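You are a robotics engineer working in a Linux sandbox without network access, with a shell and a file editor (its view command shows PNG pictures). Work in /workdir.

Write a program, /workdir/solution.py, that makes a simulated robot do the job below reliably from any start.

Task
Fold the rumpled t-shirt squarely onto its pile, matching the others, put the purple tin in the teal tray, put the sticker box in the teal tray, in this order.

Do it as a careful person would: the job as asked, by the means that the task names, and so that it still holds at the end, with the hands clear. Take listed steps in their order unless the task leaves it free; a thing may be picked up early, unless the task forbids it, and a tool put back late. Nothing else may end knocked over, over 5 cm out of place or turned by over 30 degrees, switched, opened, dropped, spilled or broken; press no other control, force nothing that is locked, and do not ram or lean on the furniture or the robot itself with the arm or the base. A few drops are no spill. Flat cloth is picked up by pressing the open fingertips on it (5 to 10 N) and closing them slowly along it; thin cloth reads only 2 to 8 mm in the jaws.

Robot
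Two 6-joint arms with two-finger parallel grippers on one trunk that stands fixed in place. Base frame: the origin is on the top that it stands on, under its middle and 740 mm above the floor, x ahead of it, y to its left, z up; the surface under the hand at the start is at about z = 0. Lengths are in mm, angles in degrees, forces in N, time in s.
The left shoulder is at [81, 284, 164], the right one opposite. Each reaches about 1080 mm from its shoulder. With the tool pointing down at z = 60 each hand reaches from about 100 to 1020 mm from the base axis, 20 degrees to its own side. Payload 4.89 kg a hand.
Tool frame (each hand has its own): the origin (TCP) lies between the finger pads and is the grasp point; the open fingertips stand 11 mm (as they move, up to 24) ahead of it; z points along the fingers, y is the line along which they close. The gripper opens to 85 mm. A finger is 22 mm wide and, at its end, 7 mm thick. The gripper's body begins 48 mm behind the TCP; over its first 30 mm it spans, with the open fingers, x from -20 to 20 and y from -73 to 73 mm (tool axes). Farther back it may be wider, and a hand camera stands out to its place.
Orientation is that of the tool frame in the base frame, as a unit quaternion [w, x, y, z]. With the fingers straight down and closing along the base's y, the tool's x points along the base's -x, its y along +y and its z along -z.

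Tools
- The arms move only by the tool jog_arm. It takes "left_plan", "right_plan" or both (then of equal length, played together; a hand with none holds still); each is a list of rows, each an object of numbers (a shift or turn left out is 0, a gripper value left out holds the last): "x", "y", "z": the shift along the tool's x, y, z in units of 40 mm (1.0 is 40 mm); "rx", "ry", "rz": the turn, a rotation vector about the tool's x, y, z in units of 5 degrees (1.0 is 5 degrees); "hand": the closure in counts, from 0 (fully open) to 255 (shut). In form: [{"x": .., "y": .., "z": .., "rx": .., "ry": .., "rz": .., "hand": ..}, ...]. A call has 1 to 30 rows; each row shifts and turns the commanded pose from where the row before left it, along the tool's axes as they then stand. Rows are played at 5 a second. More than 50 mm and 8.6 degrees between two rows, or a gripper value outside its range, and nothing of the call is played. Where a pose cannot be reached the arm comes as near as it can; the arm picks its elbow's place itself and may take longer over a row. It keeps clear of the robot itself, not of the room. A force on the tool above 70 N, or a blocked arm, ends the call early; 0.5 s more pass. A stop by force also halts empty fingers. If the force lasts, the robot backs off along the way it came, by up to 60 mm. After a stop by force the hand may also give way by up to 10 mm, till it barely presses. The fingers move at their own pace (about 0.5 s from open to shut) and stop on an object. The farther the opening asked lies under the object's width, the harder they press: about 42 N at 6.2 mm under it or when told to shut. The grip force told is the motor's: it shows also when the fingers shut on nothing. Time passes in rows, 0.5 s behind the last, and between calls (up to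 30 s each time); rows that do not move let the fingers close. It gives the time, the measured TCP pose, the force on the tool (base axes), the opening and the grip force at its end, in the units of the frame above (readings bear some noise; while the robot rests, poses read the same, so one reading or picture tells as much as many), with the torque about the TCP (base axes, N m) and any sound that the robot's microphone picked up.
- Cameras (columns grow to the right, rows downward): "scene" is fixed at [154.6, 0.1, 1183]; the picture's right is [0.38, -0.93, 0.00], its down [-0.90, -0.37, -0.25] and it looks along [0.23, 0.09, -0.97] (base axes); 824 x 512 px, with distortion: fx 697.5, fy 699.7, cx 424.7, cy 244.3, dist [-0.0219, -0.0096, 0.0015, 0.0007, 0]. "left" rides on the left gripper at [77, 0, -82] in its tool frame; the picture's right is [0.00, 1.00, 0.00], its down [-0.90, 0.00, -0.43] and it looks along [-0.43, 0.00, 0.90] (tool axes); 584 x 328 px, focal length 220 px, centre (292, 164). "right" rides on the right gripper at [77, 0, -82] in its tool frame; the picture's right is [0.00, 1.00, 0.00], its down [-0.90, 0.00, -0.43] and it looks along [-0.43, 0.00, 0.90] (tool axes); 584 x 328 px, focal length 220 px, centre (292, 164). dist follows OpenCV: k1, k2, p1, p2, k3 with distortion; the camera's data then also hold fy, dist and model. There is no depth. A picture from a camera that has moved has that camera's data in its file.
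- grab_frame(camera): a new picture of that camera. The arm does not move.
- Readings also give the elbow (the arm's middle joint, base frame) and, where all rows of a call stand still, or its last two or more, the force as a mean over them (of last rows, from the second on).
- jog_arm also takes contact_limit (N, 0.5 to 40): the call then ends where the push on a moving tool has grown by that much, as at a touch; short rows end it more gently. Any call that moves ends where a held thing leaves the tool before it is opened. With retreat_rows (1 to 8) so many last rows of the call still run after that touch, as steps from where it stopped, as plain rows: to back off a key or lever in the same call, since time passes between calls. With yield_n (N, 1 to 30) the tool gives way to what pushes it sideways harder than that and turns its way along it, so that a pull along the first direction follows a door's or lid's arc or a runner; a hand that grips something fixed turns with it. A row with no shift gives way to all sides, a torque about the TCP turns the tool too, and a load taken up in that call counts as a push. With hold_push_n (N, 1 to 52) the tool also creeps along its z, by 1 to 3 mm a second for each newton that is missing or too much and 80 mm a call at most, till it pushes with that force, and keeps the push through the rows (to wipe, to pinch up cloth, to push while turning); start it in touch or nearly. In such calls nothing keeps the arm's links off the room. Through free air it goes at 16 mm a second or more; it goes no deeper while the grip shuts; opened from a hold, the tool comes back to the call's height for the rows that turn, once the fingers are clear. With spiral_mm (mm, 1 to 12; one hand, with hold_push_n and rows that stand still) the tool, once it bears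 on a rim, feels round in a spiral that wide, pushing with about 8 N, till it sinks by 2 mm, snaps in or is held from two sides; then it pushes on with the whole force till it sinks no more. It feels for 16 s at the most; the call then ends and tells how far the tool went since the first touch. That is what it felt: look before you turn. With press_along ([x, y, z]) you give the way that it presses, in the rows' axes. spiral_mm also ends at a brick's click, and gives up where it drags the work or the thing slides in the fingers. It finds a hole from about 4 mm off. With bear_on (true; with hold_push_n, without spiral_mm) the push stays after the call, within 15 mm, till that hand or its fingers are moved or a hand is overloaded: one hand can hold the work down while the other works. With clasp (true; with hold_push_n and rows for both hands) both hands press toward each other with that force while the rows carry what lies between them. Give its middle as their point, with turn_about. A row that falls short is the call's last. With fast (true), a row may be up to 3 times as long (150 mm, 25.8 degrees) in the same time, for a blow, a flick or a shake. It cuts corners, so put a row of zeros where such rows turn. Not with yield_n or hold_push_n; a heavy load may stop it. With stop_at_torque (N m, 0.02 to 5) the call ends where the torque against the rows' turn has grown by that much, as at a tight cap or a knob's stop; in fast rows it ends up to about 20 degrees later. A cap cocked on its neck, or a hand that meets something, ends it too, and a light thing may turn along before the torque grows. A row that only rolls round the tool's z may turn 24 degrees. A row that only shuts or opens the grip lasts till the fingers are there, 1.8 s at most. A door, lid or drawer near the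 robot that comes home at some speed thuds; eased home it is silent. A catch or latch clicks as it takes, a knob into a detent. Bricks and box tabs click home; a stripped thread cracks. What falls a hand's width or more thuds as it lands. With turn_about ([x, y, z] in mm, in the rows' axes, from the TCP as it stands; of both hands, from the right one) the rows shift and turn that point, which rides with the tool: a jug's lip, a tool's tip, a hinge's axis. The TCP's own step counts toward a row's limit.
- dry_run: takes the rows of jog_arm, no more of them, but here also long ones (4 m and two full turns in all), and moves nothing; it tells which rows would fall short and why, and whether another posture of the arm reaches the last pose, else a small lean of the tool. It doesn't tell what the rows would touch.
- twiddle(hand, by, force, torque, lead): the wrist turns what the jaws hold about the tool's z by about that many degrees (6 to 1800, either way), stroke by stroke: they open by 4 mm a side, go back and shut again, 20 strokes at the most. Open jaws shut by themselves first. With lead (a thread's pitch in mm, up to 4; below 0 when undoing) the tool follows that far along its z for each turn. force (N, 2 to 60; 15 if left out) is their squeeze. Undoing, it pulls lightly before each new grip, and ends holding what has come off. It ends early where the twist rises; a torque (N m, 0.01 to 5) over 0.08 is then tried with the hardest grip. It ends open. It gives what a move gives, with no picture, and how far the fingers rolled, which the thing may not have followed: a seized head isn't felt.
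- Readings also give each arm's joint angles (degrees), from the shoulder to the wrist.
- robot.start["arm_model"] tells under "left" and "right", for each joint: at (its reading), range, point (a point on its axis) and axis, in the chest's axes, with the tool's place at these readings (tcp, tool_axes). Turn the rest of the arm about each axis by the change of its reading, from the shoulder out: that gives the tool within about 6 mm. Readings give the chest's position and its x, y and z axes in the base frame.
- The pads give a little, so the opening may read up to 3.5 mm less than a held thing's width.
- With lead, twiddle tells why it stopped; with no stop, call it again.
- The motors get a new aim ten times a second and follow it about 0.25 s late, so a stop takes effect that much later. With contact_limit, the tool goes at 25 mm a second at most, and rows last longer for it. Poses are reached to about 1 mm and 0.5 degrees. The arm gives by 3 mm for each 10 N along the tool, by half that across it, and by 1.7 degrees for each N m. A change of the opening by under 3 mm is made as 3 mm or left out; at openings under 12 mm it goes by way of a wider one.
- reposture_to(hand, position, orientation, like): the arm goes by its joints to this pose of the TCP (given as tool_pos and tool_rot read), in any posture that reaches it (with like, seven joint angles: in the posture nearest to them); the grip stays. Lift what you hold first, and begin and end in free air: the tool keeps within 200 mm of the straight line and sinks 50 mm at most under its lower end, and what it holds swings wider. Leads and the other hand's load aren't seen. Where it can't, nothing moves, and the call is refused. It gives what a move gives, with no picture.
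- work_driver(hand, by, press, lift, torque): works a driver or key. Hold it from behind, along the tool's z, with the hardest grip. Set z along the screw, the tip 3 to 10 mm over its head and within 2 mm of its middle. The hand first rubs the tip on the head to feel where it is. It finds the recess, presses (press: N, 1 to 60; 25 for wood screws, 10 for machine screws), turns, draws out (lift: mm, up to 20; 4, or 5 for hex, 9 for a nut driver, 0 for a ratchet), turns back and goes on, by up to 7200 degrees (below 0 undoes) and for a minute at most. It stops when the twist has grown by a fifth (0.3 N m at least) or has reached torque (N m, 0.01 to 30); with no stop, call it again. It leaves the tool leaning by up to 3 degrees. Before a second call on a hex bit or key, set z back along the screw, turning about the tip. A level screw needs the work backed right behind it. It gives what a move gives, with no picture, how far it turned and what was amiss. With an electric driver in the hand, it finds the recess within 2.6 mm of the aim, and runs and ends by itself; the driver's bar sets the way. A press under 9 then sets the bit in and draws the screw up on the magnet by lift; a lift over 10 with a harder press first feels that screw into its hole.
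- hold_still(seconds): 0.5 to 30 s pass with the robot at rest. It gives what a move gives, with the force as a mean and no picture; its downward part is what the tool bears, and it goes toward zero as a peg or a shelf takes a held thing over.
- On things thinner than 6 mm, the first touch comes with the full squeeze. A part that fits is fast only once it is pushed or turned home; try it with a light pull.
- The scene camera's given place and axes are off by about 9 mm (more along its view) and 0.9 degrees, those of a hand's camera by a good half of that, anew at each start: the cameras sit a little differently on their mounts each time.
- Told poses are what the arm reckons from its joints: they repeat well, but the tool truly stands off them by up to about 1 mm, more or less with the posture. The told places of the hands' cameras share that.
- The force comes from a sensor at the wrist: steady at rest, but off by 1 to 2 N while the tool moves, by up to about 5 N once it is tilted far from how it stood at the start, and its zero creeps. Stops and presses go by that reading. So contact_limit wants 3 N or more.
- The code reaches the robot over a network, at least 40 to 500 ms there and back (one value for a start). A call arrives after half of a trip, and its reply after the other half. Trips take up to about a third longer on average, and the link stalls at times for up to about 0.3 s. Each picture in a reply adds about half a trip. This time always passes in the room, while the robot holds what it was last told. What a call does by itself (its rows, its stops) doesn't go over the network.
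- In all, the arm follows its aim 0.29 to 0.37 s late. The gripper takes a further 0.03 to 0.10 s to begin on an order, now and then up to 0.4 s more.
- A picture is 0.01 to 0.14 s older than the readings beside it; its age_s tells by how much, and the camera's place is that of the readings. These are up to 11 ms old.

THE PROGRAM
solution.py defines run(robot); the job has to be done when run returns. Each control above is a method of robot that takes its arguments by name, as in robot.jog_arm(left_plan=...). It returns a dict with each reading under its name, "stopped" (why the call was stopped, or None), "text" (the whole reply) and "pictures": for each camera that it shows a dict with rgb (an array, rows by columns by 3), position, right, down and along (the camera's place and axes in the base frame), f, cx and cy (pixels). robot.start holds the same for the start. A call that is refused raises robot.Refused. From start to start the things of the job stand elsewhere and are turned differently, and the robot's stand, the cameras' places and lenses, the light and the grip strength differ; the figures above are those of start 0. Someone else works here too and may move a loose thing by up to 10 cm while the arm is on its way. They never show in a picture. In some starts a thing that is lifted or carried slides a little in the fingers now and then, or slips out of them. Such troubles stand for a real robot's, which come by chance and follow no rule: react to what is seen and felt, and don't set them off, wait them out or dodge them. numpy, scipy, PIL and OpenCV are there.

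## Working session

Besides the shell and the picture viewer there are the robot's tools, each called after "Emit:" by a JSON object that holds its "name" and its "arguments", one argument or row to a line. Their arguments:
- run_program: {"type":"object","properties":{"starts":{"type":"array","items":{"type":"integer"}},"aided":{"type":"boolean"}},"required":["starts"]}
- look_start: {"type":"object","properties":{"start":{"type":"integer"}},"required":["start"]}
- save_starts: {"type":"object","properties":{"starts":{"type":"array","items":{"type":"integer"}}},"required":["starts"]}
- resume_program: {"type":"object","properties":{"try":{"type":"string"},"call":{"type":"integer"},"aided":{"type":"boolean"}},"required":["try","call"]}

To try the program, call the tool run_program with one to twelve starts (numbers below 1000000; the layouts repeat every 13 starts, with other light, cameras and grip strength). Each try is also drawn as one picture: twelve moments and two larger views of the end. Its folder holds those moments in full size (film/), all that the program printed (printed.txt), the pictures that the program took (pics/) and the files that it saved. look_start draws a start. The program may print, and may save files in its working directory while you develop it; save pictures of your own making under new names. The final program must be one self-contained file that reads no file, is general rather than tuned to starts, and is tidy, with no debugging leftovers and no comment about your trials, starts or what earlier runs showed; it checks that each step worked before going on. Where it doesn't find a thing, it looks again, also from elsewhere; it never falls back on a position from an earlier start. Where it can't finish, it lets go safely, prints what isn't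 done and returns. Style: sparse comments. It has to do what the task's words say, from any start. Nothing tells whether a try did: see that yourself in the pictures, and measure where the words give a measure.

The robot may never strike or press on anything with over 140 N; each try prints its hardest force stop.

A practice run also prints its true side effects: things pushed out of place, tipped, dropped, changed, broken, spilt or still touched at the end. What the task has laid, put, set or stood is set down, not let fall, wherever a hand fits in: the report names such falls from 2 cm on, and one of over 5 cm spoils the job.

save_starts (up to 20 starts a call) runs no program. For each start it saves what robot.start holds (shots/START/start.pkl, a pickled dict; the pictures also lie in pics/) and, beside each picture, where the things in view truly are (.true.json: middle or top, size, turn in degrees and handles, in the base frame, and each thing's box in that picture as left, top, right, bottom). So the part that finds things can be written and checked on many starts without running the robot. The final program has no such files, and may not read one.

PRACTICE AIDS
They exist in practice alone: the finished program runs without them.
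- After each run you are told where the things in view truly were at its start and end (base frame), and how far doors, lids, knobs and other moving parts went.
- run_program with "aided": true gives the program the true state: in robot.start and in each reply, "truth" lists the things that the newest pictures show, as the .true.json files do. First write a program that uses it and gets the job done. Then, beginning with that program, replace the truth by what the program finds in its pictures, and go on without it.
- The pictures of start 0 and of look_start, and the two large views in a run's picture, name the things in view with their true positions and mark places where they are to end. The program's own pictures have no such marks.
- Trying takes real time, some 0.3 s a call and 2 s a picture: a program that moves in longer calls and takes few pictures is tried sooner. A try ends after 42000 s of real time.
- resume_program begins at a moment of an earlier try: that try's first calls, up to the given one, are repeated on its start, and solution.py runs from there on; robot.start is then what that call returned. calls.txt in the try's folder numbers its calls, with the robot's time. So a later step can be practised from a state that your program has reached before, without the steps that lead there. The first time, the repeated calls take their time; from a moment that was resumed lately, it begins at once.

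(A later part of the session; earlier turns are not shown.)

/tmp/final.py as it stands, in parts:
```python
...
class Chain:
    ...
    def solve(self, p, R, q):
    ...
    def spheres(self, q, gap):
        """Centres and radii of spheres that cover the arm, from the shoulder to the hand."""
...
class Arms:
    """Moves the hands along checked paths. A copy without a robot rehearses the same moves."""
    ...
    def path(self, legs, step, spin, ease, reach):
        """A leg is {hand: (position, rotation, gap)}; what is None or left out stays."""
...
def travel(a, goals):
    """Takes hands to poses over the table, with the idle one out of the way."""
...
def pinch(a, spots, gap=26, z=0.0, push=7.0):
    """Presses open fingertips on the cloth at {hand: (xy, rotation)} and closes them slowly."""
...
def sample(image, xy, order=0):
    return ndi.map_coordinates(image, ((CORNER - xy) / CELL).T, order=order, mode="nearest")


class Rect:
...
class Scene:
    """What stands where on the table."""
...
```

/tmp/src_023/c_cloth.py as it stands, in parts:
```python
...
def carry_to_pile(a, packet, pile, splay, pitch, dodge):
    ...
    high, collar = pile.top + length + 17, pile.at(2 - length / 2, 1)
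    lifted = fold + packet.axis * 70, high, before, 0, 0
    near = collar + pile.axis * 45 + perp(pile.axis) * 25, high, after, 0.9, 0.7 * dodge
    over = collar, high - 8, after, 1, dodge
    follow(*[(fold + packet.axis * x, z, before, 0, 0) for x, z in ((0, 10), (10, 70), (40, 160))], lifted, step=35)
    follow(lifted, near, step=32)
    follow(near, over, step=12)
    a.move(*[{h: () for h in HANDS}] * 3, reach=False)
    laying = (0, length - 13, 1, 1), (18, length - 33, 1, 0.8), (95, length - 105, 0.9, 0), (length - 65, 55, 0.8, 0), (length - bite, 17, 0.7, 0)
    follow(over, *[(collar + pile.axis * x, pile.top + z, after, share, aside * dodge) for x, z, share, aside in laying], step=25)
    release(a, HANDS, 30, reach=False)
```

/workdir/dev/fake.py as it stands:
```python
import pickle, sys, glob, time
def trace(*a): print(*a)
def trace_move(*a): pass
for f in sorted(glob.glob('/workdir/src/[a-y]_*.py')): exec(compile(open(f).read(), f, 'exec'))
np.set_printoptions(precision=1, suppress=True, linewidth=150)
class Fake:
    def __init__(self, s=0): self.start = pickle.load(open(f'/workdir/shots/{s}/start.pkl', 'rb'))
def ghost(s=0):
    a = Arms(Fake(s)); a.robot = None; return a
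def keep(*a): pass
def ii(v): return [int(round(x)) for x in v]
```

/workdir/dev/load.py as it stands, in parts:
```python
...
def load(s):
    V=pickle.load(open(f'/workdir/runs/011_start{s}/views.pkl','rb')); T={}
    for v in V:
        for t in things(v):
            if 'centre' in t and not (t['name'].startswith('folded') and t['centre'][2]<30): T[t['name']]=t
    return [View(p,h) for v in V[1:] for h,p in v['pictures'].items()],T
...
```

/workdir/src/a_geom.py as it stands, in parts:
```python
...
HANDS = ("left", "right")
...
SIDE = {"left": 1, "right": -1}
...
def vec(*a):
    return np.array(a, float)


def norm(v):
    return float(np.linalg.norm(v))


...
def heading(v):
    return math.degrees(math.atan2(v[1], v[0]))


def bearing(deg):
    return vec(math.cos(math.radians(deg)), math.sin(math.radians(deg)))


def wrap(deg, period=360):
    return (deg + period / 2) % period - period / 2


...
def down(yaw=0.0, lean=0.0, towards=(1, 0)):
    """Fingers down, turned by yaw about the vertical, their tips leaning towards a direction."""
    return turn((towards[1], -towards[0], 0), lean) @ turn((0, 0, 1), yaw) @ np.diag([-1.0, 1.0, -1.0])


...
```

```bash
cd /workdir; for s in 134 138; do f=runs/023_start$s/log.txt; echo == $s; awk '/^PILE/{p=1} p' $f | grep -v "^KEEP" | cut -c1-230 | tail -n +2 | head -90; done; cat dev/lg.sh
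```

```text
== 134
    #408 t=760.2 w=23887 n=6  | r [520, -317, 225] e=[-1, -2, -5] F=[-0.5, 0.1, 0.4] g=85.1/0.0  
    #412 t=763.1 w=23890 n=5  | r [650, -239, 224] e=[-1, -2, -6] F=[-0.3, 0.0, -0.1] g=85.1/0.1  
ITEM purple tin [ 605.19928826 -230.43772242] 90 54.0 52.0 tray [ 479.04664446 -308.34507377] 90 170.0 100.0
    #415 t=767.7 w=23894 n=14  | r [604, -232, 104] e=[-2, -1, -6] F=[0.0, -0.7, 0.1] g=85.1/0.0  
    #418 t=770.8 w=23898 n=2  | r [605, -230, 55] e=[1, 0, 0] F=[0.0, -0.5, -0.3] g=62.4/0.0  
    #419 t=772.8 w=23899 n=3 {'contact_limit': 8} | r [605, -230, 25] e=[0, 0, 0] F=[0.2, 0.2, 0.4] g=62.4/0.1  
    #420 t=774.1 w=23900 n=1  | r [605, -230, 25] e=[0, 0, 0] F=[0.0, 0.0, 0.0] g=53.1/0.0  
    #421 t=775.7 w=23902 n=1  | r [605, -230, 25] e=[0, 0, 0] F=[0.1, 0.2, 0.1] g=50.5/0.1  
    #422 t=776.8 w=23903 n=1  | r [605, -230, 25] e=[0, 0, 0] F=[0.4, 0.1, -0.1] g=47.2/0.0  
    #423 t=778.5 w=23904 n=1  | r [605, -230, 25] e=[0, 0, 0] F=[0.3, 0.1, 0.3] g=43.9/0.0  
    #424 t=780.1 w=23905 n=1  | r [605, -230, 25] e=[0, 0, 0] F=[0.0, 0.2, 0.2] g=41.2/0.0  
TROUBLE the purple tin was missed
    #426 t=781.7 w=23907 n=2  | r [606, -230, 111] e=[1, 0, 1] F=[-0.3, 0.0, -0.2] g=41.2/0.1  
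    #429 t=783.4 w=23908 n=1  | r [605, -230, 150] e=[0, 0, 0] F=[0.1, -0.4, 0.0] g=41.2/0.1  
    #431 t=787.3 w=23912 n=14  | r [519, -309, 230] e=[0, -1, 0] F=[0.0, 0.2, 0.4] g=85.1/0.1  
    #435 t=790.2 w=23914 n=5  | r [645, -230, 230] e=[0, -1, 0] F=[-0.3, 0.0, 0.7] g=85.1/0.1  
    #439 t=792.8 w=23917 n=3  | r [721, -258, 230] e=[1, -1, 0] F=[0.1, 0.2, -0.2] g=85.1/0.1  
ITEM purple tin [ 679.2440367  -255.47155963] 90 52.0 52.0 tray [ 479.05310788 -308.36437247] 90 170.0 100.0
    #442 t=796.6 w=23921 n=10  | r [680, -256, 110] e=[1, -1, 0] F=[-0.7, 0.3, 0.0] g=85.1/0.0  
    #445 t=799.6 w=23924 n=2  | r [680, -254, 55] e=[0, 0, 0] F=[-0.1, -0.4, 0.1] g=62.4/0.1  
    #446 t=801.7 w=23926 n=3 {'contact_limit': 8} | r [680, -254, 25] e=[0, 0, 0] F=[0.2, 0.0, 0.4] g=62.4/0.1  
    #447 t=803.0 w=23927 n=1  | r [680, -254, 25] e=[0, 0, 0] F=[0.3, -0.2, 0.6] g=53.1/0.1  
    #448 t=804.6 w=23929 n=1  | r [680, -254, 25] e=[0, 0, 0] F=[0.3, -0.2, 0.6] g=50.5/0.4  
    #449 t=806.3 w=23931 n=1  | r [680, -254, 25] e=[0, 0, 0] F=[0.4, -0.1, 0.5] g=49.5/4.4  
    #450 t=807.6 w=23933 n=1  | r [680, -254, 25] e=[0, 0, 0] F=[0.1, -0.1, 1.0] g=49.5/19.8  
    #451 t=809.0 w=23935 n=3  | r [679, -255, 68] e=[0, 0, 0] F=[-0.1, -0.1, -0.3] g=49.5/20.2  
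    #452 t=811.9 w=23940 n=10  | r [479, -263, 68] e=[0, 1, 0] F=[0.1, -0.2, -0.6] g=49.5/20.0  
    #453 t=814.7 w=23944 n=10 {'contact_limit': 4} | r [479, -263, 28] e=[0, 0, 9] F=[-0.1, 0.2, 0.0] g=49.5/20.2 STOP stopped in row 10 (right hand): the force on the tool changed by as much as was asked; the commanded pose now l
    #454 t=816.0 w=23945 n=1  | r [479, -263, 28] e=[0, 0, 0] F=[-0.5, -0.2, 0.0] g=58.4/0.1  
    #456 t=817.5 w=23946 n=2  | r [479, -264, 110] e=[-1, -1, 0] F=[0.0, 0.0, -0.3] g=58.4/0.0  
    #459 t=819.1 w=23948 n=1  | r [479, -263, 150] e=[0, 0, 0] F=[0.1, -0.1, -1.0] g=58.4/0.0  
    #461 t=823.1 w=23951 n=14  | r [518, -309, 230] e=[-1, 0, 0] F=[-0.2, 0.3, -0.1] g=85.1/0.1  
    #465 t=825.4 w=23954 n=2  | r [518, -263, 230] e=[-1, 0, 0] F=[-0.2, -0.2, 0.2] g=85.1/0.1  
ITEM purple tin [ 478.34210526 -263.69172932] 90 52.0 50.0 tray [ 479.04650608 -308.49988075] 90 170.0 100.0
    #469 t=827.8 w=23956 n=3  | r [519, -308, 231] e=[0, 0, 1] F=[0.0, 0.0, 0.0] g=85.1/0.0  
    #473 t=830.1 w=23959 n=2  | r [518, -264, 231] e=[-1, 0, 1] F=[0.2, -0.2, 0.3] g=85.1/0.0  
    #477 t=833.0 w=23962 n=5  | r [615, -359, 231] e=[-1, -1, 1] F=[-0.2, -0.3, 0.1] g=85.1/0.1  
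ITEM sticker box [ 571.98329356 -348.38186158] 90 74.0 46.0 tray [ 479.04076281 -308.49153754] 90 170.0 100.0
    #480 t=835.6 w=23965 n=4  | r [571, -348, 110] e=[-1, 0, 0] F=[0.3, -0.4, 0.1] g=85.1/0.1  
    #483 t=838.6 w=23968 n=2  | r [574, -349, 55] e=[0, 0, 0] F=[0.1, -0.2, 0.0] g=85.1/0.1  
    #484 t=840.7 w=23970 n=3 {'contact_limit': 8} | r [574, -349, 25] e=[0, 0, 0] F=[0.0, -0.5, 0.4] g=85.1/0.1  
    #485 t=842.0 w=23971 n=1  | r [574, -349, 25] e=[0, 0, 0] F=[0.2, -0.1, 0.5] g=75.2/0.1  
    #486 t=843.6 w=23973 n=1  | r [574, -349, 25] e=[0, 0, 0] F=[-0.1, 0.0, 0.9] g=72.3/0.1  
    #487 t=845.3 w=23975 n=1  | r [574, -349, 25] e=[0, 0, 0] F=[-0.3, -0.2, 0.7] g=70.0/1.0  
    #488 t=846.5 w=23977 n=1  | r [574, -349, 25] e=[0, 0, 0] F=[0.0, -0.4, 1.1] g=69.6/11.6  
    #489 t=848.0 w=23979 n=3  | r [574, -349, 68] e=[0, 0, 0] F=[-0.2, -0.8, -0.9] g=69.6/10.7  
    #490 t=852.3 w=23986 n=17  | r [562, 40, 66] e=[2, 0, -2] F=[0.2, -0.4, -0.7] g=69.6/10.7  
    #491 t=855.2 w=23990 n=10 {'contact_limit': 4} | r [562, 40, 25] e=[2, 0, 6] F=[0.3, -0.2, 0.4] g=69.6/10.6 STOP stopped in row 10 (right hand): the force on the tool changed by as much as was asked; the commanded pose now lie
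    #492 t=856.4 w=23992 n=1  | r [562, 40, 25] e=[0, 0, 0] F=[-0.2, -0.3, 0.5] g=78.9/0.1  
    #494 t=858.0 w=23994 n=2  | r [561, 39, 110] e=[-1, 0, 0] F=[-0.1, -0.2, 0.1] g=78.9/0.0  
    #497 t=859.5 w=23995 n=1  | r [561, 39, 150] e=[-1, -1, 0] F=[0.0, 0.0, -0.4] g=78.9/0.1  
    #499 t=862.5 w=23998 n=9  | r [516, -308, 230] e=[-3, 1, 0] F=[-0.1, 0.2, 0.0] g=84.8/0.1  
    #503 t=864.8 w=24000 n=2  | r [516, -262, 230] e=[-3, 1, 0] F=[0.2, 0.1, 0.0] g=84.8/0.1  
    #507 t=868.4 w=24004 n=8  | r [598, 40, 230] e=[-2, 0, 0] F=[0.2, -0.4, 0.2] g=84.8/0.1  
ITEM sticker box [560.  41.] 90 72.0 46.0 tray [ 478.93741042 -308.38843765] 90 170.0 100.0
    #510 t=873.0 w=24009 n=14  | r [559, 41, 110] e=[-1, 0, 0] F=[0.1, -0.4, 0.3] g=84.8/0.1  
    #513 t=876.0 w=24012 n=2  | r [560, 41, 54] e=[0, 0, -1] F=[-0.4, -0.8, -0.1] g=56.1/0.1  
    #514 t=878.0 w=24014 n=3 {'contact_limit': 8} | r [560, 42, 25] e=[0, 1, 0] F=[-0.4, -0.4, -0.2] g=56.1/0.1  
    #515 t=879.3 w=24015 n=1  | r [560, 42, 25] e=[0, 1, 0] F=[-0.2, -0.5, 0.0] g=46.9/0.1  
    #516 t=881.0 w=24017 n=1  | r [560, 42, 25] e=[0, 1, 0] F=[-0.6, -0.4, -0.2] g=45.2/2.2  
    #517 t=882.2 w=24019 n=1  | r [560, 42, 25] e=[0, 1, 0] F=[-0.6, -0.8, 0.3] g=44.9/11.9  
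    #518 t=883.9 w=24021 n=3  | r [560, 41, 68] e=[0, 0, 0] F=[0.1, -0.1, -0.5] g=40.3/0.1 STOP stopped in row 3 (right hand): the held thing left the tool; the commanded pose is now the measured one 
TROUBLE stopped in row 3 (right hand): the held thing left the tool; the commanded pose is now the measured one
    #520 t=885.2 w=24022 n=1  | r [560, 41, 109] e=[0, 0, -1] F=[-0.4, -0.4, -0.5] g=40.3/0.0  
    #523 t=886.8 w=24024 n=1  | r [560, 41, 150] e=[0, 0, 0] F=[-0.6, -0.2, -0.3] g=40.3/0.1  
    #525 t=890.8 w=24027 n=14  | r [518, -308, 230] e=[0, 0, 0] F=[-0.3, 0.2, 0.1] g=85.1/0.1  
    #529 t=893.1 w=24030 n=2  | r [518, -263, 230] e=[-1, 0, 0] F=[-0.5, -0.3, -0.2] g=85.1/0.1  
    #533 t=896.8 w=24034 n=9  | r [600, 41, 230] e=[0, 0, 0] F=[-0.1, -0.2, -0.4] g=85.1/0.0  
ITEM sticker box [557.83668342  42.81909548] 90 72.0 48.0 tray [ 478.15511391 -308.42317014] 90 170.0 98.0
    #536 t=901.5 w=24038 n=14  | r [558, 42, 110] e=[0, -1, 0] F=[0.3, -0.3, -0.3] g=85.1/0.1  
    #539 t=904.5 w=24042 n=2  | r [558, 42, 54] e=[0, 1, -1] F=[-0.5, -0.2, -0.1] g=58.4/0.1  
    #540 t=906.6 w=24044 n=3 {'contact_limit': 8} | r [558, 42, 24] e=[0, 1, 0] F=[-0.2, 0.3, -0.4] g=58.4/0.1  
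    #541 t=907.9 w=24045 n=1  | r [558, 42, 24] e=[0, 1, 0] F=[0.2, 0.1, 0.0] g=49.2/0.1  
    #542 t=909.5 w=24047 n=1  | r [558, 42, 24] e=[0, 1, 0] F=[0.1, -0.3, -0.1] g=46.5/0.1  
    #543 t=910.7 w=24048 n=1  | r [558, 42, 25] e=[0, 1, 0] F=[-0.1, 0.0, 0.1] g=44.9/5.8  
    #544 t=911.9 w=24050 n=1  | r [558, 42, 25] e=[0, 1, 0] F=[-0.1, -0.2, 0.6] g=44.6/14.1  
    #545 t=913.4 w=24052 n=3  | r [558, 41, 68] e=[0, 0, 0] F=[-0.3, -0.5, -0.6] g=44.6/14.4  
    #546 t=917.7 w=24059 n=17  | r [478, -346, 66] e=[0, 0, -2] F=[0.0, -0.2, -0.4] g=44.6/13.9  
    #547 t=920.5 w=24063 n=10 {'contact_limit': 4} | r [479, -346, 28] e=[1, 0, 9] F=[0.0, 0.1, 0.8] g=44.6/14.1 STOP stopped in row 10 (right hand): the force on the tool changed by as much as was asked; the commanded pose now li
    #548 t=921.7 w=24064 n=1  | r [479, -346, 28] e=[0, 0, 0] F=[0.0, -0.1, 0.0] g=54.1/0.1  
    #550 t=923.3 w=24065 n=2  | r [479, -346, 111] e=[0, 0, 1] F=[0.2, -0.3, -1.2] g=54.1/0.1  
    #553 t=925.0 w=24067 n=1  | r [478, -346, 150] e=[0, -1, 0] F=[0.0, -0.2, -0.5] g=54.1/0.1  
    #555 t=928.9 w=24070 n=14  | r [518, -309, 230] e=[-1, -1, 0] F=[-0.2, -0.1, 0.0] g=84.8/0.1  
    #559 t=931.3 w=24073 n=2  | r [518, -264, 230] e=[0, -1, 0] F=[0.1, -0.1, 0.2] g=84.8/0.0  
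    #563 t=933.8 w=24075 n=3  | r [518, -346, 230] e=[0, -1, 0] F=[0.3, 0.0, 0.1] g=84.8/0.0  
ITEM sticker box [ 475.86632391 -349.94601542] 90 78.0 44.0 tray [ 479.10877361 -308.66698542] 90 170.0 100.0
    #566 t=935.9 w=24078 n=2  | r [518, -347, 300] e=[0, -1, 0] F=[0.3, -0.3, -0.2] g=84.8/0.0  
== 138
    #390 t=765.6 w=24398 n=5  | r [522, -268, 228] e=[0, -1, -2] F=[-0.1, 0.3, 0.3] g=85.2/0.0  
    #394 t=768.6 w=24401 n=4  | r [621, -223, 227] e=[0, 0, -3] F=[-0.1, 0.7, 0.3] g=85.2/0.1  
ITEM purple tin [ 576.06319703 -216.82527881] 90 52.0 50.0 tray [ 479.95456766 -258.95945286] 90 168.0 98.0
    #397 t=771.9 w=24405 n=6  | r [576, -217, 107] e=[0, -1, -3] F=[-0.2, 0.3, 0.4] g=85.2/0.1  
    #400 t=775.1 w=24408 n=2  | r [576, -216, 55] e=[0, 0, 0] F=[0.0, 0.0, 0.0] g=60.1/0.1  
    #401 t=777.2 w=24410 n=3 {'contact_limit': 8} | r [577, -216, 25] e=[0, 0, 0] F=[-0.1, 0.4, 0.1] g=60.1/0.1  
    #402 t=778.6 w=24411 n=1  | r [577, -216, 25] e=[0, 0, 0] F=[-0.1, 0.3, -0.2] g=51.2/0.0  
    #403 t=780.3 w=24413 n=1  | r [576, -216, 26] e=[0, 0, 0] F=[-0.1, 0.4, 0.8] g=50.1/18.1  
    #404 t=781.8 w=24415 n=3  | r [576, -216, 68] e=[0, 0, 0] F=[-0.2, 0.1, -0.8] g=50.1/18.2  
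    #405 t=785.6 w=24420 n=14  | r [480, -214, 68] e=[0, 0, 0] F=[0.2, 0.5, -0.5] g=50.1/17.9  
    #406 t=788.4 w=24424 n=10 {'contact_limit': 4} | r [480, -214, 29] e=[0, 0, 10] F=[-0.4, 0.0, 1.0] g=50.1/17.4 STOP stopped in row 10 (right hand): the force on the tool changed by as much as was asked; the commanded pose now 
    #407 t=789.7 w=24425 n=1  | r [480, -214, 29] e=[0, 0, 0] F=[-0.5, 0.3, 0.3] g=58.8/0.1  
    #409 t=791.4 w=24427 n=2  | r [480, -214, 111] e=[0, 0, 1] F=[-0.4, 0.3, -0.2] g=58.8/0.0  
    #412 t=793.2 w=24428 n=1  | r [480, -215, 150] e=[0, 0, 0] F=[-0.5, 0.5, -0.6] g=58.8/0.0  
    #414 t=797.3 w=24431 n=14  | r [521, -260, 230] e=[1, -1, 0] F=[-0.3, 0.5, -0.1] g=85.2/0.1  
    #418 t=799.9 w=24434 n=2  | r [520, -214, 230] e=[1, 0, 0] F=[-0.2, 0.4, 0.5] g=85.2/0.0  
ITEM purple tin [ 480.27522936 -212.33027523] 90 54.0 50.0 tray [ 479.94282922 -258.94063034] 90 168.0 98.0
    #422 t=802.6 w=24436 n=2  | r [520, -259, 230] e=[1, 0, 0] F=[0.3, 0.8, 0.2] g=85.2/0.0  
    #426 t=805.5 w=24439 n=3  | r [521, -213, 230] e=[0, -1, 0] F=[0.0, 0.5, 0.1] g=85.2/0.1  
    #430 t=808.7 w=24442 n=5  | r [618, -308, 229] e=[1, -1, -1] F=[-0.2, 0.7, -0.2] g=85.2/0.0  
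ITEM sticker box [ 574.60501982 -303.22324967] 90 74.0 48.0 tray [ 479.24488322 -259.05947508] 90 168.0 100.0
    #433 t=811.5 w=24445 n=4  | r [575, -303, 109] e=[0, 0, -1] F=[-0.1, 0.5, 0.3] g=85.2/0.1  
    #436 t=814.8 w=24448 n=2  | r [574, -305, 54] e=[0, 0, 0] F=[0.0, 0.4, 0.2] g=85.2/0.1  
    #437 t=817.0 w=24449 n=3 {'contact_limit': 8} | r [574, -304, 24] e=[0, 0, 0] F=[0.3, 0.4, 0.5] g=85.2/0.0  
    #438 t=818.3 w=24450 n=1  | r [575, -304, 24] e=[1, 0, -1] F=[-0.2, 0.7, 0.2] g=75.1/0.2  
    #439 t=820.1 w=24452 n=1  | r [575, -304, 25] e=[1, 0, 0] F=[0.1, 0.5, 0.5] g=73.2/3.2 STOP stopped in row 1 (right hand): the held thing left the tool; the commanded pose is now the measured one 
TROUBLE stopped in row 1 (right hand): the held thing left the tool; the commanded pose is now the measured one
    #441 t=821.9 w=24455 n=2  | r [574, -304, 110] e=[0, 0, 0] F=[0.1, 0.2, 0.0] g=73.2/2.9  
    #444 t=823.6 w=24457 n=1  | r [575, -304, 150] e=[0, 0, 0] F=[0.6, 0.3, -0.1] g=73.2/3.1  
    #446 t=825.8 w=24460 n=4  | r [518, -259, 230] e=[-1, 0, 0] F=[0.0, 0.3, 0.2] g=84.8/0.1  ['heard: thud']
    #450 t=828.6 w=24462 n=3  | r [520, -212, 230] e=[0, 0, 0] F=[-0.1, 0.0, -0.2] g=84.8/0.0  
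    #454 t=831.7 w=24465 n=4  | r [614, -304, 230] e=[0, 0, 0] F=[-0.4, 0.7, 0.5] g=84.8/0.1  
ITEM sticker box [ 573.30997305 -304.70619946] 90 76.0 46.0 tray [ 479.41145204 -259.13167432] 90 168.0 100.0
    #457 t=836.6 w=24470 n=14  | r [574, -305, 110] e=[1, 0, 0] F=[-0.4, 0.7, 0.2] g=84.8/0.0  
    #460 t=839.9 w=24473 n=2  | r [570, -304, 56] e=[0, 0, 1] F=[-0.3, 0.1, 0.1] g=55.6/0.1  
    #461 t=842.0 w=24475 n=3 {'contact_limit': 8} | r [570, -305, 35] e=[0, 0, 10] F=[0.0, 0.6, 0.3] g=56.0/0.1 STOP stopped in row 3 (right hand): the force on the tool changed by as much as was asked; the commanded pose now lies
TROUBLE the fingers landed on the sticker box
    #463 t=843.6 w=24476 n=2  | r [570, -304, 111] e=[0, 0, 1] F=[-0.4, 0.3, -0.3] g=56.0/0.0  
    #466 t=845.5 w=24478 n=1  | r [569, -305, 150] e=[-1, 0, 0] F=[-0.4, 0.0, -0.5] g=56.0/0.0  
    #468 t=849.5 w=24481 n=14  | r [519, -260, 230] e=[-1, -1, 0] F=[-0.5, 0.6, 0.3] g=84.8/0.1  
    #472 t=852.3 w=24484 n=3  | r [519, -213, 230] e=[-1, -1, 0] F=[-0.3, 0.2, 0.2] g=84.8/0.1  
    #476 t=855.4 w=24487 n=4  | r [610, -305, 231] e=[-1, 0, 1] F=[-0.5, 0.6, 0.2] g=84.8/0.1  
ITEM sticker box [ 573.03304774 -304.10281518] 84 74.63771057128906 49.56277847290039 tray [ 479.28075253 -259.06367583] 90 168.0 100.0
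    #479 t=858.1 w=24490 n=3  | r [573, -304, 110] e=[0, 0, 0] F=[-0.8, 0.4, 0.4] g=84.8/0.0  
    #482 t=861.4 w=24493 n=2  | r [572, -305, 55] e=[0, 0, 0] F=[-0.3, 0.4, 0.5] g=84.8/0.1  
    #483 t=863.5 w=24494 n=3 {'contact_limit': 8} | r [572, -305, 25] e=[0, 0, 0] F=[-0.3, 0.6, 0.1] g=84.8/0.1  
    #484 t=864.8 w=24497 n=1  | r [572, -305, 25] e=[0, 0, 0] F=[0.0, 0.8, 0.3] g=76.0/0.0  
    #485 t=865.9 w=24498 n=1  | r [572, -305, 25] e=[0, 0, 0] F=[-0.3, 0.4, 0.3] g=72.8/0.1  
    #486 t=867.6 w=24499 n=1  | r [572, -305, 25] e=[0, 0, 0] F=[0.0, 0.3, 0.4] g=70.5/1.0  
    #487 t=868.8 w=24501 n=1  | r [572, -305, 25] e=[0, 0, 0] F=[0.0, 1.2, 1.0] g=69.9/13.6  
    #488 t=870.3 w=24503 n=3  | r [572, -305, 68] e=[0, 0, 0] F=[-0.3, 0.5, -0.6] g=69.9/13.4  
    #489 t=874.3 w=24508 n=15  | r [561, 45, 66] e=[1, 1, -2] F=[-0.2, -0.3, -0.8] g=69.9/13.5  
    #490 t=877.2 w=24511 n=10 {'contact_limit': 4} | r [561, 46, 25] e=[1, 2, 6] F=[-0.5, 0.6, 0.6] g=69.5/13.6 STOP stopped in row 10 (right hand): the force on the tool changed by as much as was asked; the commanded pose now lie
    #491 t=878.5 w=24513 n=1  | r [561, 46, 25] e=[0, 0, 0] F=[-0.5, 0.6, 0.0] g=78.8/0.1  
    #493 t=880.2 w=24514 n=2  | r [561, 46, 110] e=[0, 0, 0] F=[-0.3, 0.8, -0.3] g=78.8/0.0  
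    #496 t=882.0 w=24515 n=1  | r [561, 45, 150] e=[0, 0, 0] F=[-0.4, 0.6, 0.0] g=78.8/0.0  
    #498 t=885.1 w=24518 n=9  | r [517, -259, 230] e=[-2, 0, 0] F=[-0.6, 0.9, 0.5] g=84.8/0.0  
    #502 t=887.9 w=24520 n=3  | r [519, -212, 231] e=[-2, 1, 1] F=[-0.1, 0.3, 0.4] g=84.8/0.0  
    #506 t=891.6 w=24524 n=7  | r [599, 44, 230] e=[-1, 0, 0] F=[-0.4, 0.5, 0.1] g=84.8/0.1  
ITEM sticker box [560.4403444   48.25830258] 84 74.43870544433594 49.56277847290039 tray [ 479.40067666 -259.23296278] 90 168.0 100.0
    #509 t=896.3 w=24529 n=13  | r [560, 48, 110] e=[0, 0, 0] F=[-0.6, 0.3, 0.1] g=84.8/0.1  
    #512 t=899.5 w=24532 n=2  | r [560, 48, 55] e=[1, 0, 0] F=[0.0, 0.5, 0.4] g=60.1/0.1  
    #513 t=901.7 w=24534 n=3 {'contact_limit': 8} | r [560, 48, 25] e=[0, 0, 0] F=[-0.3, 0.8, 0.5] g=60.1/0.0  
    #514 t=903.1 w=24535 n=1  | r [560, 48, 25] e=[0, 0, 0] F=[-0.2, 0.7, 0.4] g=50.8/0.0  
    #515 t=904.1 w=24536 n=1  | r [560, 48, 25] e=[0, 0, 0] F=[-0.2, 0.2, 0.4] g=48.0/0.1  
    #516 t=905.3 w=24537 n=1  | r [560, 48, 25] e=[0, 0, 0] F=[-0.1, 0.6, 0.6] g=44.9/0.2  
    #517 t=906.4 w=24539 n=1  | r [560, 47, 25] e=[0, 0, 0] F=[-0.1, 0.4, 0.7] g=44.5/14.6  
    #518 t=907.9 w=24541 n=3  | r [560, 48, 68] e=[0, 0, 0] F=[-0.3, 0.7, -0.4] g=44.5/14.1  
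    #519 t=912.1 w=24547 n=16  | r [480, -295, 67] e=[0, 1, -1] F=[0.1, 0.4, -0.4] g=44.5/14.8  
    #520 t=914.9 w=24551 n=10 {'contact_limit': 4} | r [480, -296, 29] e=[1, 1, 10] F=[-0.1, 0.7, 1.1] g=44.5/14.8 STOP stopped in row 10 (right hand): the force on the tool changed by as much as was asked; the commanded pose now 
    #521 t=916.2 w=24553 n=1  | r [480, -296, 29] e=[0, 0, 0] F=[-0.3, 0.4, 0.6] g=54.0/0.0  
    #523 t=918.0 w=24554 n=2  | r [480, -295, 110] e=[-1, 1, 0] F=[-0.1, 0.4, -0.7] g=54.0/0.0  
    #526 t=919.7 w=24556 n=1  | r [479, -295, 150] e=[-1, 0, 0] F=[0.0, 0.2, -0.5] g=54.0/0.1  
    #528 t=923.8 w=24559 n=14  | r [519, -259, 230] e=[-1, 0, 0] F=[-0.5, 0.2, 0.1] g=84.8/0.1  
    #532 t=926.6 w=24562 n=3  | r [519, -212, 230] e=[-1, 0, 0] F=[-0.6, 0.2, 0.5] g=84.8/0.0  
    #536 t=929.5 w=24565 n=3  | r [518, -297, 230] e=[-2, 0, 0] F=[-0.1, 0.3, -0.1] g=84.8/0.1  
ITEM sticker box [ 480.9445049  -298.28291621] 90 78.0 50.0 tray [ 479.93007335 -259.00293399] 90 168.0 98.0
    #539 t=931.8 w=24567 n=2  | r [518, -296, 301] e=[-2, 1, 1] F=[-0.4, 0.5, 0.3] g=84.8/0.1  
grep -v "^           \[" runs/$1/log.txt | sed 's/ w=[0-9]*//; s/; the commanded pose is now the measured one//' | cut -c1-${2:-230}
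```

```bash
cd /workdir; cat dev/load.py; for d in runs/02[23]_start*; do python3 - "$d" <<'E'
import sys,pickle,math,os
d=sys.argv[1]
if os.path.exists(d+'/scene.pkl'):
    s=pickle.load(open(d+'/scene.pkl','rb')); p=s['pile']; n=int(d.split('start')[1])
    print(n, n%13, p['centre'].round(), round(math.degrees(math.atan2(p['axis'][1],p['axis'][0])),1), 'mid',s['middle'],'lane',s['right'],s['left'],'far',s['far'])
E
done | sort -k2 -n; ls shots | tr '\n' ' '; ls runs/023_start137 | grep -v "^k"
```

```text
exec(open('/workdir/dev/fake.py').read())
from PIL import Image, ImageDraw
S011=(26,27,28,29,31,32,33,34,35,36,37,38)
def things(r): return r['truth']['things'] if isinstance(r['truth'],dict) else r['truth']
def load(s):
    V=pickle.load(open(f'/workdir/runs/011_start{s}/views.pkl','rb')); T={}
    for v in V:
        for t in things(v):
            if 'centre' in t and not (t['name'].startswith('folded') and t['centre'][2]<30): T[t['name']]=t
    return [View(p,h) for v in V[1:] for h,p in v['pictures'].items()],T
def rgb(view,z=0):
    uv=view.pixels(np.dstack([GRID,np.full(SHAPE,z)])).astype(np.float32)
    return cv2.remap(view.picture['rgb'],uv,None,cv2.INTER_CUBIC)
117 0 [ 264. -290.] 7.1 mid 38.0 lane -168.0 402.0 far 740.0
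130 0 [ 264. -291.] 6.3 mid 38.0 lane -168.0 400.0 far 746.0
118 1 [ 268. -268.] -8.1 mid 36.0 lane -136.0 362.0 far 740.0
131 1 [ 268. -270.] -9.2 mid 48.0 lane -124.0 360.0 far 740.0
119 2 [ 275. -279.] 6.1 mid 58.0 lane -148.0 392.0 far 742.0
132 2 [ 275. -278.] 7.1 mid 60.0 lane -146.0 392.0 far 744.0
120 3 [ 269. -222.] -2.4 mid 70.0 lane -102.0 346.0 far 742.0
133 3 [ 267. -224.] -3.6 mid 72.0 lane -100.0 346.0 far 740.0
121 4 [ 271. -248.] 7.0 mid 38.0 lane -134.0 398.0 far 740.0
134 4 [ 270. -247.] 7.0 mid 40.0 lane -132.0 396.0 far 742.0
122 5 [ 264. -242.] -3.4 mid 56.0 lane -116.0 336.0 far 742.0
135 5 [ 262. -238.] -3.0 mid 58.0 lane -114.0 336.0 far 746.0
123 6 [ 288. -554.] 3.5 mid -131.0 lane -414.0 134.0 far 738.0
136 6 [ 287. -557.] 2.4 mid -131.0 lane -414.0 134.0 far 744.0
124 7 [ 261. -565.] -6.1 mid -111.0 lane -412.0 154.0 far 738.0
137 7 [ 261. -568.] -5.9 mid -117.0 lane -414.0 148.0 far 740.0
125 8 [ 281. -307.] 8.1 mid 44.0 lane -162.0 410.0 far 734.0
138 8 [ 279. -308.] 7.1 mid 44.0 lane -162.0 412.0 far 746.0
126 9 [ 250. -179.] -16.9 mid 134.0 lane -40.0 398.0 far 744.0
139 9 [ 253. -180.] -16.6 mid 136.0 lane -40.0 398.0 far 738.0
127 10 [ 272. -278.] 3.6 mid 12.0 lane -168.0 316.0 far 746.0
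140 10 [ 272. -279.] 2.4 mid 10.0 lane -170.0 316.0 far 736.0
128 11 [ 265. -257.] -2.4 mid 44.0 lane -136.0 398.0 far 744.0
141 11 [ 265. -258.] -3.3 mid 46.0 lane -136.0 396.0 far 740.0
0 1 10 11 12 13 14 15 16 17 18 19 2 3 4 5 6 7 8 9 calls.txt
film
film.png
log.txt
pics
printed.txt
scene.pkl
solution.py
```

```bash
cd /workdir; cat dev/fake.py; cat > dev/t40.py <<'E'
exec(open('/workdir/dev/load.py').read())
import sys
def trace(*a): pass
def real_scene(run,s):
    a=ghost(s%13); sc=Scene.__new__(Scene); sc.a=a
    vars(sc).update(pickle.load(open(f'/workdir/runs/{run}_start{s}/scene.pkl','rb'))); sc.pile=Rect(**sc.pile)
    a.height=lambda xy: sample(sc.heights,xy)
    travel(a,{h:(vec(450,min(sc.middle,120)+SIDE[h]*145,440),down(-90*SIDE[h]),85) for h in HANDS})
    return sc
def margins(a,action):
    """least clearance of each kind along a rehearsed action, without stopping at it"""
    g=copy.copy(a); g.aim,g.joints,g.opening,g.track=dict(a.aim),dict(a.joints),dict(a.opening),[]
    least={}
    def clearance(bulk):
        room=Arms.clearance(g,bulk)
        for k,v in room.items():
            if v<least.get(k,(1e9,))[0]: least[k]=(round(v),ii(bulk['left'][0][-2]),ii(bulk['right'][0][-2]))
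        return {k:100 for k in room}
    g.clearance=clearance
    try: action(g)
    except Trouble as e: return str(e)
    return {k:v for k,v in least.items() if v[0]<12 and 'things' not in k or v[0]<0}
if __name__=='__main__':
    for run,s in (('023',137),('022',124),('023',136)):
        sc=real_scene(run,s); print(s)
        pk=Rect(vec(540,sc.middle),bearing(2.5),225,175)
        for splay,pitch,dodge in [((20, 20), (45, 45), 0), ((26, 20), (60, 45), 7), ((33, 18), (75, 45), 14), ((36, 20), (80, 50), 18)]:
            print('  ',splay,pitch,dodge,margins(sc.a,partial(carry_to_pile,packet=pk,pile=sc.pile,splay=dict(zip(HANDS,splay)),pitch=dict(zip(HANDS,pitch)),dodge=dodge)))
E
python3 dev/t40.py; grep -A14 "KEEP.*pile" runs/022_start124/log.txt | grep -v "^           \[" | tail -22 | cut -c1-200
```

```text
import pickle, sys, glob, time
def trace(*a): print(*a)
def trace_move(*a): pass
for f in sorted(glob.glob('/workdir/src/[a-y]_*.py')): exec(compile(open(f).read(), f, 'exec'))
np.set_printoptions(precision=1, suppress=True, linewidth=150)
class Fake:
    def __init__(self, s=0): self.start = pickle.load(open(f'/workdir/shots/{s}/start.pkl', 'rb'))
def ghost(s=0):
    a = Arms(Fake(s)); a.robot = None; return a
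def keep(*a): pass
def ii(v): return [int(round(x)) for x in v]
137
   (20, 20) (45, 45) 0 {'the other arm': (-56, [157, -484, 293], [153, -625, 289]), 'the mast, left': (-35, [169, -485, 261], [162, -626, 257])}
   (26, 20) (60, 45) 7 {'the other arm': (-73, [164, -485, 291], [153, -624, 289]), 'the mast, left': (-15, [164, -485, 291], [153, -624, 289])}
   (33, 18) (75, 45) 14 {'the other arm': (0, [188, -487, 241], [171, -625, 246])}
   (36, 20) (80, 50) 18 {'the other arm': (-1, [188, -487, 240], [171, -624, 245])}
124
   (20, 20) (45, 45) 0 {'the other arm': (-45, [229, -437, 301], [219, -577, 298]), 'the mast, left': (-33, [170, -482, 261], [162, -623, 257])}
   (26, 20) (60, 45) 7 {'the other arm': (-73, [165, -481, 291], [153, -620, 289]), 'the mast, left': (-12, [165, -481, 291], [153, -620, 289])}
   (33, 18) (75, 45) 14 {'the other arm': (0, [188, -484, 241], [171, -621, 246])}
   (36, 20) (80, 50) 18 {'the other arm': (-1, [188, -484, 240], [171, -621, 245])}
136
   (20, 20) (45, 45) 0 {'the other arm': (-104, [169, -489, 292], [188, -629, 289]), 'the mast, left': (-36, [183, -489, 261], [197, -629, 257])}
   (26, 20) (60, 45) 7 {'the other arm': (-10, [184, -488, 286], [188, -628, 289])}
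   (33, 18) (75, 45) 14 {'the other arm': (7, [203, -487, 241], [206, -626, 246])}
   (36, 20) (80, 50) 18 {'the other arm': (4, [185, -488, 282], [187, -625, 287])}
    #33 t=49.2 w=94150 n=1  | r [513, -156, 75] e=[0, 0, 0] F=[0.8, 0.0, 1.4] g=7.1/17.8  
    #34 t=51.4 w=94218 n=7  | r [580, -110, 320] e=[0, 1, 0] F=[0.5, -0.2, -0.2] g=7.1/18.1  
--
KEEP 18 pile call 254 t 469.8 
cannot too near the other arm at [ 246. -403.  322.]
cannot too near the other arm at [ 222. -439.  319.]
    #257 t=475.8 w=99515 n=14  | l [425, -25, 107] e=[0, 1, -4] F=[-0.5, 1.3, 0.3] g=37.5/0.0 | r [426, -176, 109] e=[-1, 1, -2] F=[-0.9, 1.4, 0.1] g=37.5/0.0  
    #258 t=477.0 w=99520 n=2  | l [424, -25, 58] e=[-1, 0, -4] F=[-0.5, 1.0, 0.7] g=37.5/0.1 | r [426, -176, 59] e=[-1, 1, -2] F=[-0.2, 1.0, 0.1] g=37.5/0.0  
    #259 t=478.6 w=99539 n=2 {'contact_limit': 12} | l [424, -25, 37] e=[-1, 0, -4] F=[-0.8, 1.0, 0.9] g=37.5/0.5 | r [426, -176, 39] e=[-1, 1, -2] F=[-0.2, 0.8, 0.7] g=37.5/0.1  
    #260 t=487.6 w=99766 n=8 {'hold_push_n': 7} | l [424, -30, 33] e=[-1, -5, -8] F=[-2.0, 1.4, 7.1] g=6.5/12.0 | r [427, -178, 34] e=[0, -1, -8] F=[-1.3, 2.1, 6.5] g=7.1/10.6  
    #261 t=490.4 w=99820 n=10  | l [495, -25, 320] e=[1, -1, -3] F=[-1.2, 1.1, 0.2] g=4.3/28.4 | r [498, -175, 323] e=[0, 0, -3] F=[-0.4, 1.3, -0.3] g=4.7/28.7  
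    #262 t=494.7 w=99892 n=17  | l [217, -451, 308] e=[0, 0, -3] F=[-0.1, 2.5, 1.9] g=4.0/28.6 | r [199, -596, 319] e=[-1, 1, 0] F=[1.6, 2.0, -0.5] g=4.3/28.3  
--
KEEP 33 pile call 483 t 909.2 
cannot too near the other arm at [ 241. -404.  329.]
cannot too near the other arm at [ 221. -436.  326.]
    #486 t=915.2 w=3237 n=15  | l [427, -20, 109] e=[-1, -1, -3] F=[-0.7, 1.1, 0.8] g=38.1/0.1 | r [449, -168, 108] e=[0, 1, -3] F=[-0.2, 1.1, 0.1] g=38.1/0.1  
    #487 t=916.4 w=3242 n=2  | l [427, -20, 59] e=[-1, -1, -3] F=[-0.7, 0.8, 0.4] g=38.1/0.0 | r [448, -168, 58] e=[-1, 0, -3] F=[0.0, 1.3, 0.6] g=38.1/0.1  
    #488 t=918.0 w=3262 n=2 {'contact_limit': 12} | l [428, -20, 39] e=[0, -1, -2] F=[-0.8, 0.9, 0.9] g=38.1/0.0 | r [448, -168, 38] e=[-1, 0, -3] F=[0.1, 0.8, 1.1] g=38.1/0.2  
    #489 t=927.6 w=3417 n=8 {'hold_push_n': 7} | l [428, -25, 33] e=[0, -6, -8] F=[-0.2, 1.2, 7.5] g=6.8/13.9 | r [449, -170, 34] e=[0, -1, -7] F=[-0.9, 1.1, 6.6] g=4.0/29.0  
    #490 t=930.5 w=3462 n=10  | l [497, -9, 327] e=[0, 0, -3] F=[-0.5, 0.9, 0.0] g=6.5/12.0 | r [519, -159, 331] e=[1, -1, -3] F=[-0.3, 0.9, -0.2] g=4.0/28.5  
    #491 t=935.0 w=3527 n=18  | l [211, -452, 313] e=[-2, 0, -5] F=[0.4, 2.8, 1.5] g=4.7/28.4 | r [197, -599, 325] e=[1, -1, -1] F=[1.6, 2.0, 0.6] g=3.7/29.0  
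```

```bash
cd /workdir; cat > dev/t41.py <<'E'
exec(open('/workdir/dev/t40.py').read().split("if __name__")[0])
src=open('/workdir/src/c_cloth.py').read()
def variant(d2,d3,s3):
    s=src.replace("(18, length - 33, 1, 0.8), (95, length - 105, 0.9, 0)",f"(18, length - 33, 1, {d2}), (95, length - 105, {s3}, {d3})")
    assert s!=src or (d2,d3,s3)==(0.8,0,0.9); exec(s,globals())
scs=[real_scene('023',137),real_scene('023',136)]
for v in ((0.8,0,0.9),(1,0,0.9),(1,0.4,0.9),(1,0.4,1),(0.8,0,1)):
    variant(*v)
    for splay,pitch,dodge in [((33, 18), (75, 45), 14),((33, 20), (75, 45), 14),((33, 22), (75, 45), 14),((33, 18), (75, 38), 14),((33, 18), (80, 45), 14)]:
        print(v,splay,pitch,dodge,[margins(sc.a,partial(carry_to_pile,packet=Rect(vec(540,sc.middle),bearing(2.5),225,175),pile=sc.pile,splay=dict(zip(HANDS,splay)),pitch=dict(zip(HANDS,pitch)),dodge=dodge)) for sc in scs])
E
time python3 dev/t41.py | sed "s/the other arm/oa/g"
```

```text
(0.8, 0, 0.9) (33, 18) (75, 45) 14 [{'oa': (0, [188, -487, 241], [171, -625, 246])}, {'oa': (7, [203, -487, 241], [206, -626, 246])}]
(0.8, 0, 0.9) (33, 20) (75, 45) 14 [{'oa': (1, [188, -487, 241], [171, -625, 246])}, {'oa': (9, [203, -487, 241], [205, -626, 246])}]
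(0.8, 0, 0.9) (33, 22) (75, 45) 14 [{'oa': (1, [367, -506, 75], [355, -646, 74])}, {'oa': (5, [184, -488, 283], [187, -626, 288])}]
(0.8, 0, 0.9) (33, 18) (75, 38) 14 [{'oa': (-6, [188, -487, 241], [170, -624, 247])}, {'oa': (1, [203, -487, 241], [204, -626, 247])}]
(0.8, 0, 0.9) (33, 18) (80, 45) 14 [{'oa': (-3, [188, -487, 240], [171, -625, 246])}, {'oa': (5, [203, -487, 240], [206, -626, 246])}]
(1, 0, 0.9) (33, 18) (75, 45) 14 [{'oa': (2, [188, -487, 241], [171, -624, 246])}, {'oa': (9, [194, -488, 251], [196, -626, 256])}]
(1, 0, 0.9) (33, 20) (75, 45) 14 [{'oa': (3, [179, -486, 251], [161, -623, 256])}, {'oa': (10, [194, -488, 251], [196, -626, 256])}]
(1, 0, 0.9) (33, 22) (75, 45) 14 [{'oa': (1, [367, -506, 75], [355, -646, 74])}, {'oa': (5, [184, -488, 283], [187, -626, 288])}]
(1, 0, 0.9) (33, 18) (75, 38) 14 [{'oa': (-4, [188, -487, 241], [169, -624, 247])}, {'oa': (3, [194, -488, 251], [195, -626, 257])}]
(1, 0, 0.9) (33, 18) (80, 45) 14 [{'oa': (-1, [179, -486, 250], [162, -623, 256])}, {'oa': (6, [194, -488, 250], [196, -626, 256])}]
(1, 0.4, 0.9) (33, 18) (75, 45) 14 [{'oa': (2, [188, -487, 241], [171, -624, 246])}, {'oa': (9, [194, -488, 251], [196, -626, 256])}]
(1, 0.4, 0.9) (33, 20) (75, 45) 14 [{'oa': (3, [179, -486, 251], [161, -623, 256])}, {'oa': (10, [194, -488, 251], [196, -626, 256])}]
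(1, 0.4, 0.9) (33, 22) (75, 45) 14 [{'oa': (1, [367, -506, 75], [355, -646, 74])}, {'oa': (5, [184, -488, 283], [187, -626, 288])}]
(1, 0.4, 0.9) (33, 18) (75, 38) 14 [{'oa': (-4, [188, -487, 241], [169, -624, 247])}, {'oa': (3, [194, -488, 251], [195, -626, 257])}]
(1, 0.4, 0.9) (33, 18) (80, 45) 14 [{'oa': (-1, [179, -486, 250], [162, -623, 256])}, {'oa': (6, [194, -488, 250], [196, -626, 256])}]
(1, 0.4, 1) (33, 18) (75, 45) 14 [{'oa': (2, [188, -487, 241], [171, -624, 246])}, {'oa': (9, [194, -488, 251], [196, -626, 256])}]
(1, 0.4, 1) (33, 20) (75, 45) 14 [{'oa': (3, [179, -486, 251], [161, -623, 256])}, {'oa': (10, [194, -488, 251], [196, -626, 256])}]
(1, 0.4, 1) (33, 22) (75, 45) 14 [{'oa': (1, [367, -506, 75], [355, -646, 74])}, {'oa': (5, [184, -488, 283], [187, -626, 288])}]
(1, 0.4, 1) (33, 18) (75, 38) 14 [{'oa': (-4, [188, -487, 241], [169, -624, 247])}, {'oa': (3, [194, -488, 251], [195, -626, 257])}]
(1, 0.4, 1) (33, 18) (80, 45) 14 [{'oa': (-1, [179, -486, 250], [162, -623, 256])}, {'oa': (6, [194, -488, 250], [196, -626, 256])}]
(0.8, 0, 1) (33, 18) (75, 45) 14 [{'oa': (0, [188, -487, 241], [171, -625, 246])}, {'oa': (7, [203, -487, 241], [206, -626, 246])}]
(0.8, 0, 1) (33, 20) (75, 45) 14 [{'oa': (1, [188, -487, 241], [171, -625, 246])}, {'oa': (9, [203, -487, 241], [205, -626, 246])}]
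(0.8, 0, 1) (33, 22) (75, 45) 14 [{'oa': (1, [367, -506, 75], [355, -646, 74])}, {'oa': (5, [184, -488, 283], [187, -626, 288])}]
(0.8, 0, 1) (33, 18) (75, 38) 14 [{'oa': (-6, [188, -487, 241], [170, -624, 247])}, {'oa': (1, [203, -487, 241], [204, -626, 247])}]
(0.8, 0, 1) (33, 18) (80, 45) 14 [{'oa': (-3, [188, -487, 240], [171, -625, 246])}, {'oa': (5, [203, -487, 240], [206, -626, 246])}]
real	0m19.120s
user	0m19.157s
sys	0m0.113s
```

```bash
cd /workdir; grep -n -B12 "TROUBLE a hand fell" runs/023_start139/log.txt | cut -c1-200 | head -8; sed -n 66,71p runs/023_start139/calls.txt | cut -c1-300; cat > dev/t42.py <<'E'
exec(open('/workdir/dev/t40.py').read().split("if __name__")[0])
def detail(a,paths):
    joints=dict(a.joints)
    for i,row in enumerate(zip(*paths.values())):
        bulk={}
        for h,(p,R,g) in zip(paths,row):
            joints[h]=a.chain[h].solve(p,R,joints[h]); bulk[h]=a.chain[h].spheres(joints[h],10)
        room=a.clearance(bulk)
        (c,r),(d,s)=bulk['left'],bulk['right']; D=np.linalg.norm(c[:,None]-d,axis=2)-r[:,None]-s
        c,r=bulk['right']; O=np.linalg.norm(c[:14,None]-c[23:],axis=2)-r[:14,None]-r[23:]
        print(i+1,[ii(x[0]) for x in row],{k:round(v) for k,v in room.items() if v<40 and 'things' not in k},np.unravel_index(D.argmin(),D.shape),[int(x) for x in np.unravel_index(O.argmin(),O.shape)])
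sc=real_scene('023',139); a=sc.a
grips=dict(left=vec(639,139),right=vec(202,133))
before=heading(grips['left']-grips['right']); swing=wrap(90-before)
nat={h:heading(p-a.chain[h].base[:2])+15*SIDE[h]-swing/2 for h,p in grips.items()}
R={h:down(nat[h]+wrap(before-nat[h],180)) for h in HANDS}
pinch(a,{h:(grips[h],R[h]) for h in HANDS})
detail(a,a.path([{h:((*(grips[h]+(-10*SIDE[h],0)),240),R[h]) for h in HANDS}],45,7.5,False,True))
sc=real_scene('023',136); a=sc.a
for x,y in ((231,-280),(228,-265),(228,-255),(240,-280)):
  for yaw in (0,180):
    sc=real_scene('023',136); a=sc.a
    try: travel(a,dict(left=(vec(556,-316,126),down(0),26),right=(vec(x,y,126),down(yaw),26)))
    except Trouble as e: print(e); continue
    print(x,y,yaw); detail(a,a.path([dict(left=((556,-316,33),),right=((x,y,33),))],31,7.5,False,True))
E
python3 dev/t42.py | sed 's/np.int64//g'
```

```text
37-    #60 t=110.7 w=17249 n=13  | l [449, 264, 439] e=[-1, -1, -1] F=[-0.7, -0.7, -0.8] g=84.8/0.1 | r [449, -25, 439] e=[-1, 0, -1] F=[0.5, 0.1, -0.1] g=85.1/0.1  
38-KEEP 4 shirt call 62 t 110.7 None
39-STAGE 2 hung area 54188.0 hem None up None L None
40-cannot too near the mast, left at [251. 445. 400.]
41-cannot the left hand cannot reach [180. 373. 400.]
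42-cannot too near the other arm at [629. 174. 264.]
43-cannot too near the other arm at [300.  40. 400.]
44-    #65 t=118.0 w=17257 n=14  | l [638, 140, 102] e=[-1, 1, -1] F=[-0.1, -0.5, 0.0] g=25.9/0.1 | r [202, 133, 102] e=[-1, 0, -1] F=[0.8, 0.8, 0.3] g=26.4/0.1  
66 119.4 s jog_arm
67 121.2 s jog_arm
68 128.6 s jog_arm
69 130.7 s jog_arm
70 131.1 s dry_run
71 132.9 s jog_arm
1 [[637, 139, 74], [204, 133, 74]] {'the other arm': 20} ((7), (30)) [8, 4]
2 [[635, 139, 116], [206, 133, 116]] {'the other arm': 20} ((7), (29)) [8, 4]
3 [[633, 139, 157], [208, 133, 157]] {'the other arm': 16} ((8), (30)) [9, 4]
4 [[631, 139, 199], [210, 133, 199]] {'the other arm': 16} ((9), (30)) [9, 4]
5 [[629, 139, 240], [212, 133, 240]] {'the other arm': 6} ((11), (30)) [13, 0]
231 -280 0
1 [[556, -316, 103], [231, -280, 103]] {"right arm's own links": 2} ((26), (29)) [2, 13]
2 [[556, -316, 79], [231, -280, 79]] {"right arm's own links": -1} ((26), (29)) [2, 13]
3 [[556, -316, 56], [231, -280, 56]] {"right arm's own links": 14} ((26), (29)) [2, 13]
4 [[556, -316, 33], [231, -280, 33]] {"right arm's own links": 30} ((26), (29)) [2, 13]
no way to reach it
228 -265 0
1 [[556, -316, 95], [228, -265, 95]] {"right arm's own links": 9} ((26), (29)) [2, 13]
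2 [[556, -316, 64], [228, -265, 64]] {"right arm's own links": 14} ((26), (29)) [2, 13]
3 [[556, -316, 33], [228, -265, 33]] {"right arm's own links": 35} ((26), (29)) [2, 13]
no way to reach it
228 -255 0
1 [[556, -316, 95], [228, -255, 95]] {"right arm's own links": 18} ((26), (29)) [2, 13]
2 [[556, -316, 64], [228, -255, 64]] {"right arm's own links": 20} ((26), (29)) [2, 13]
3 [[556, -316, 33], [228, -255, 33]] {"right arm's own links": 40} ((26), (29)) [2, 13]
228 -255 180
1 [[556, -316, 95], [228, -255, 95]] {} ((36), (36)) [4, 4]
2 [[556, -316, 64], [228, -255, 64]] {} ((36), (36)) [4, 4]
3 [[556, -316, 33], [228, -255, 33]] {} ((36), (36)) [4, 4]
240 -280 0
1 [[556, -316, 95], [240, -280, 95]] {"right arm's own links": 9} ((26), (29)) [2, 13]
2 [[556, -316, 64], [240, -280, 64]] {"right arm's own links": 15} ((26), (29)) [2, 13]
3 [[556, -316, 33], [240, -280, 33]] {"right arm's own links": 34} ((26), (29)) [2, 13]
no way to reach it
```

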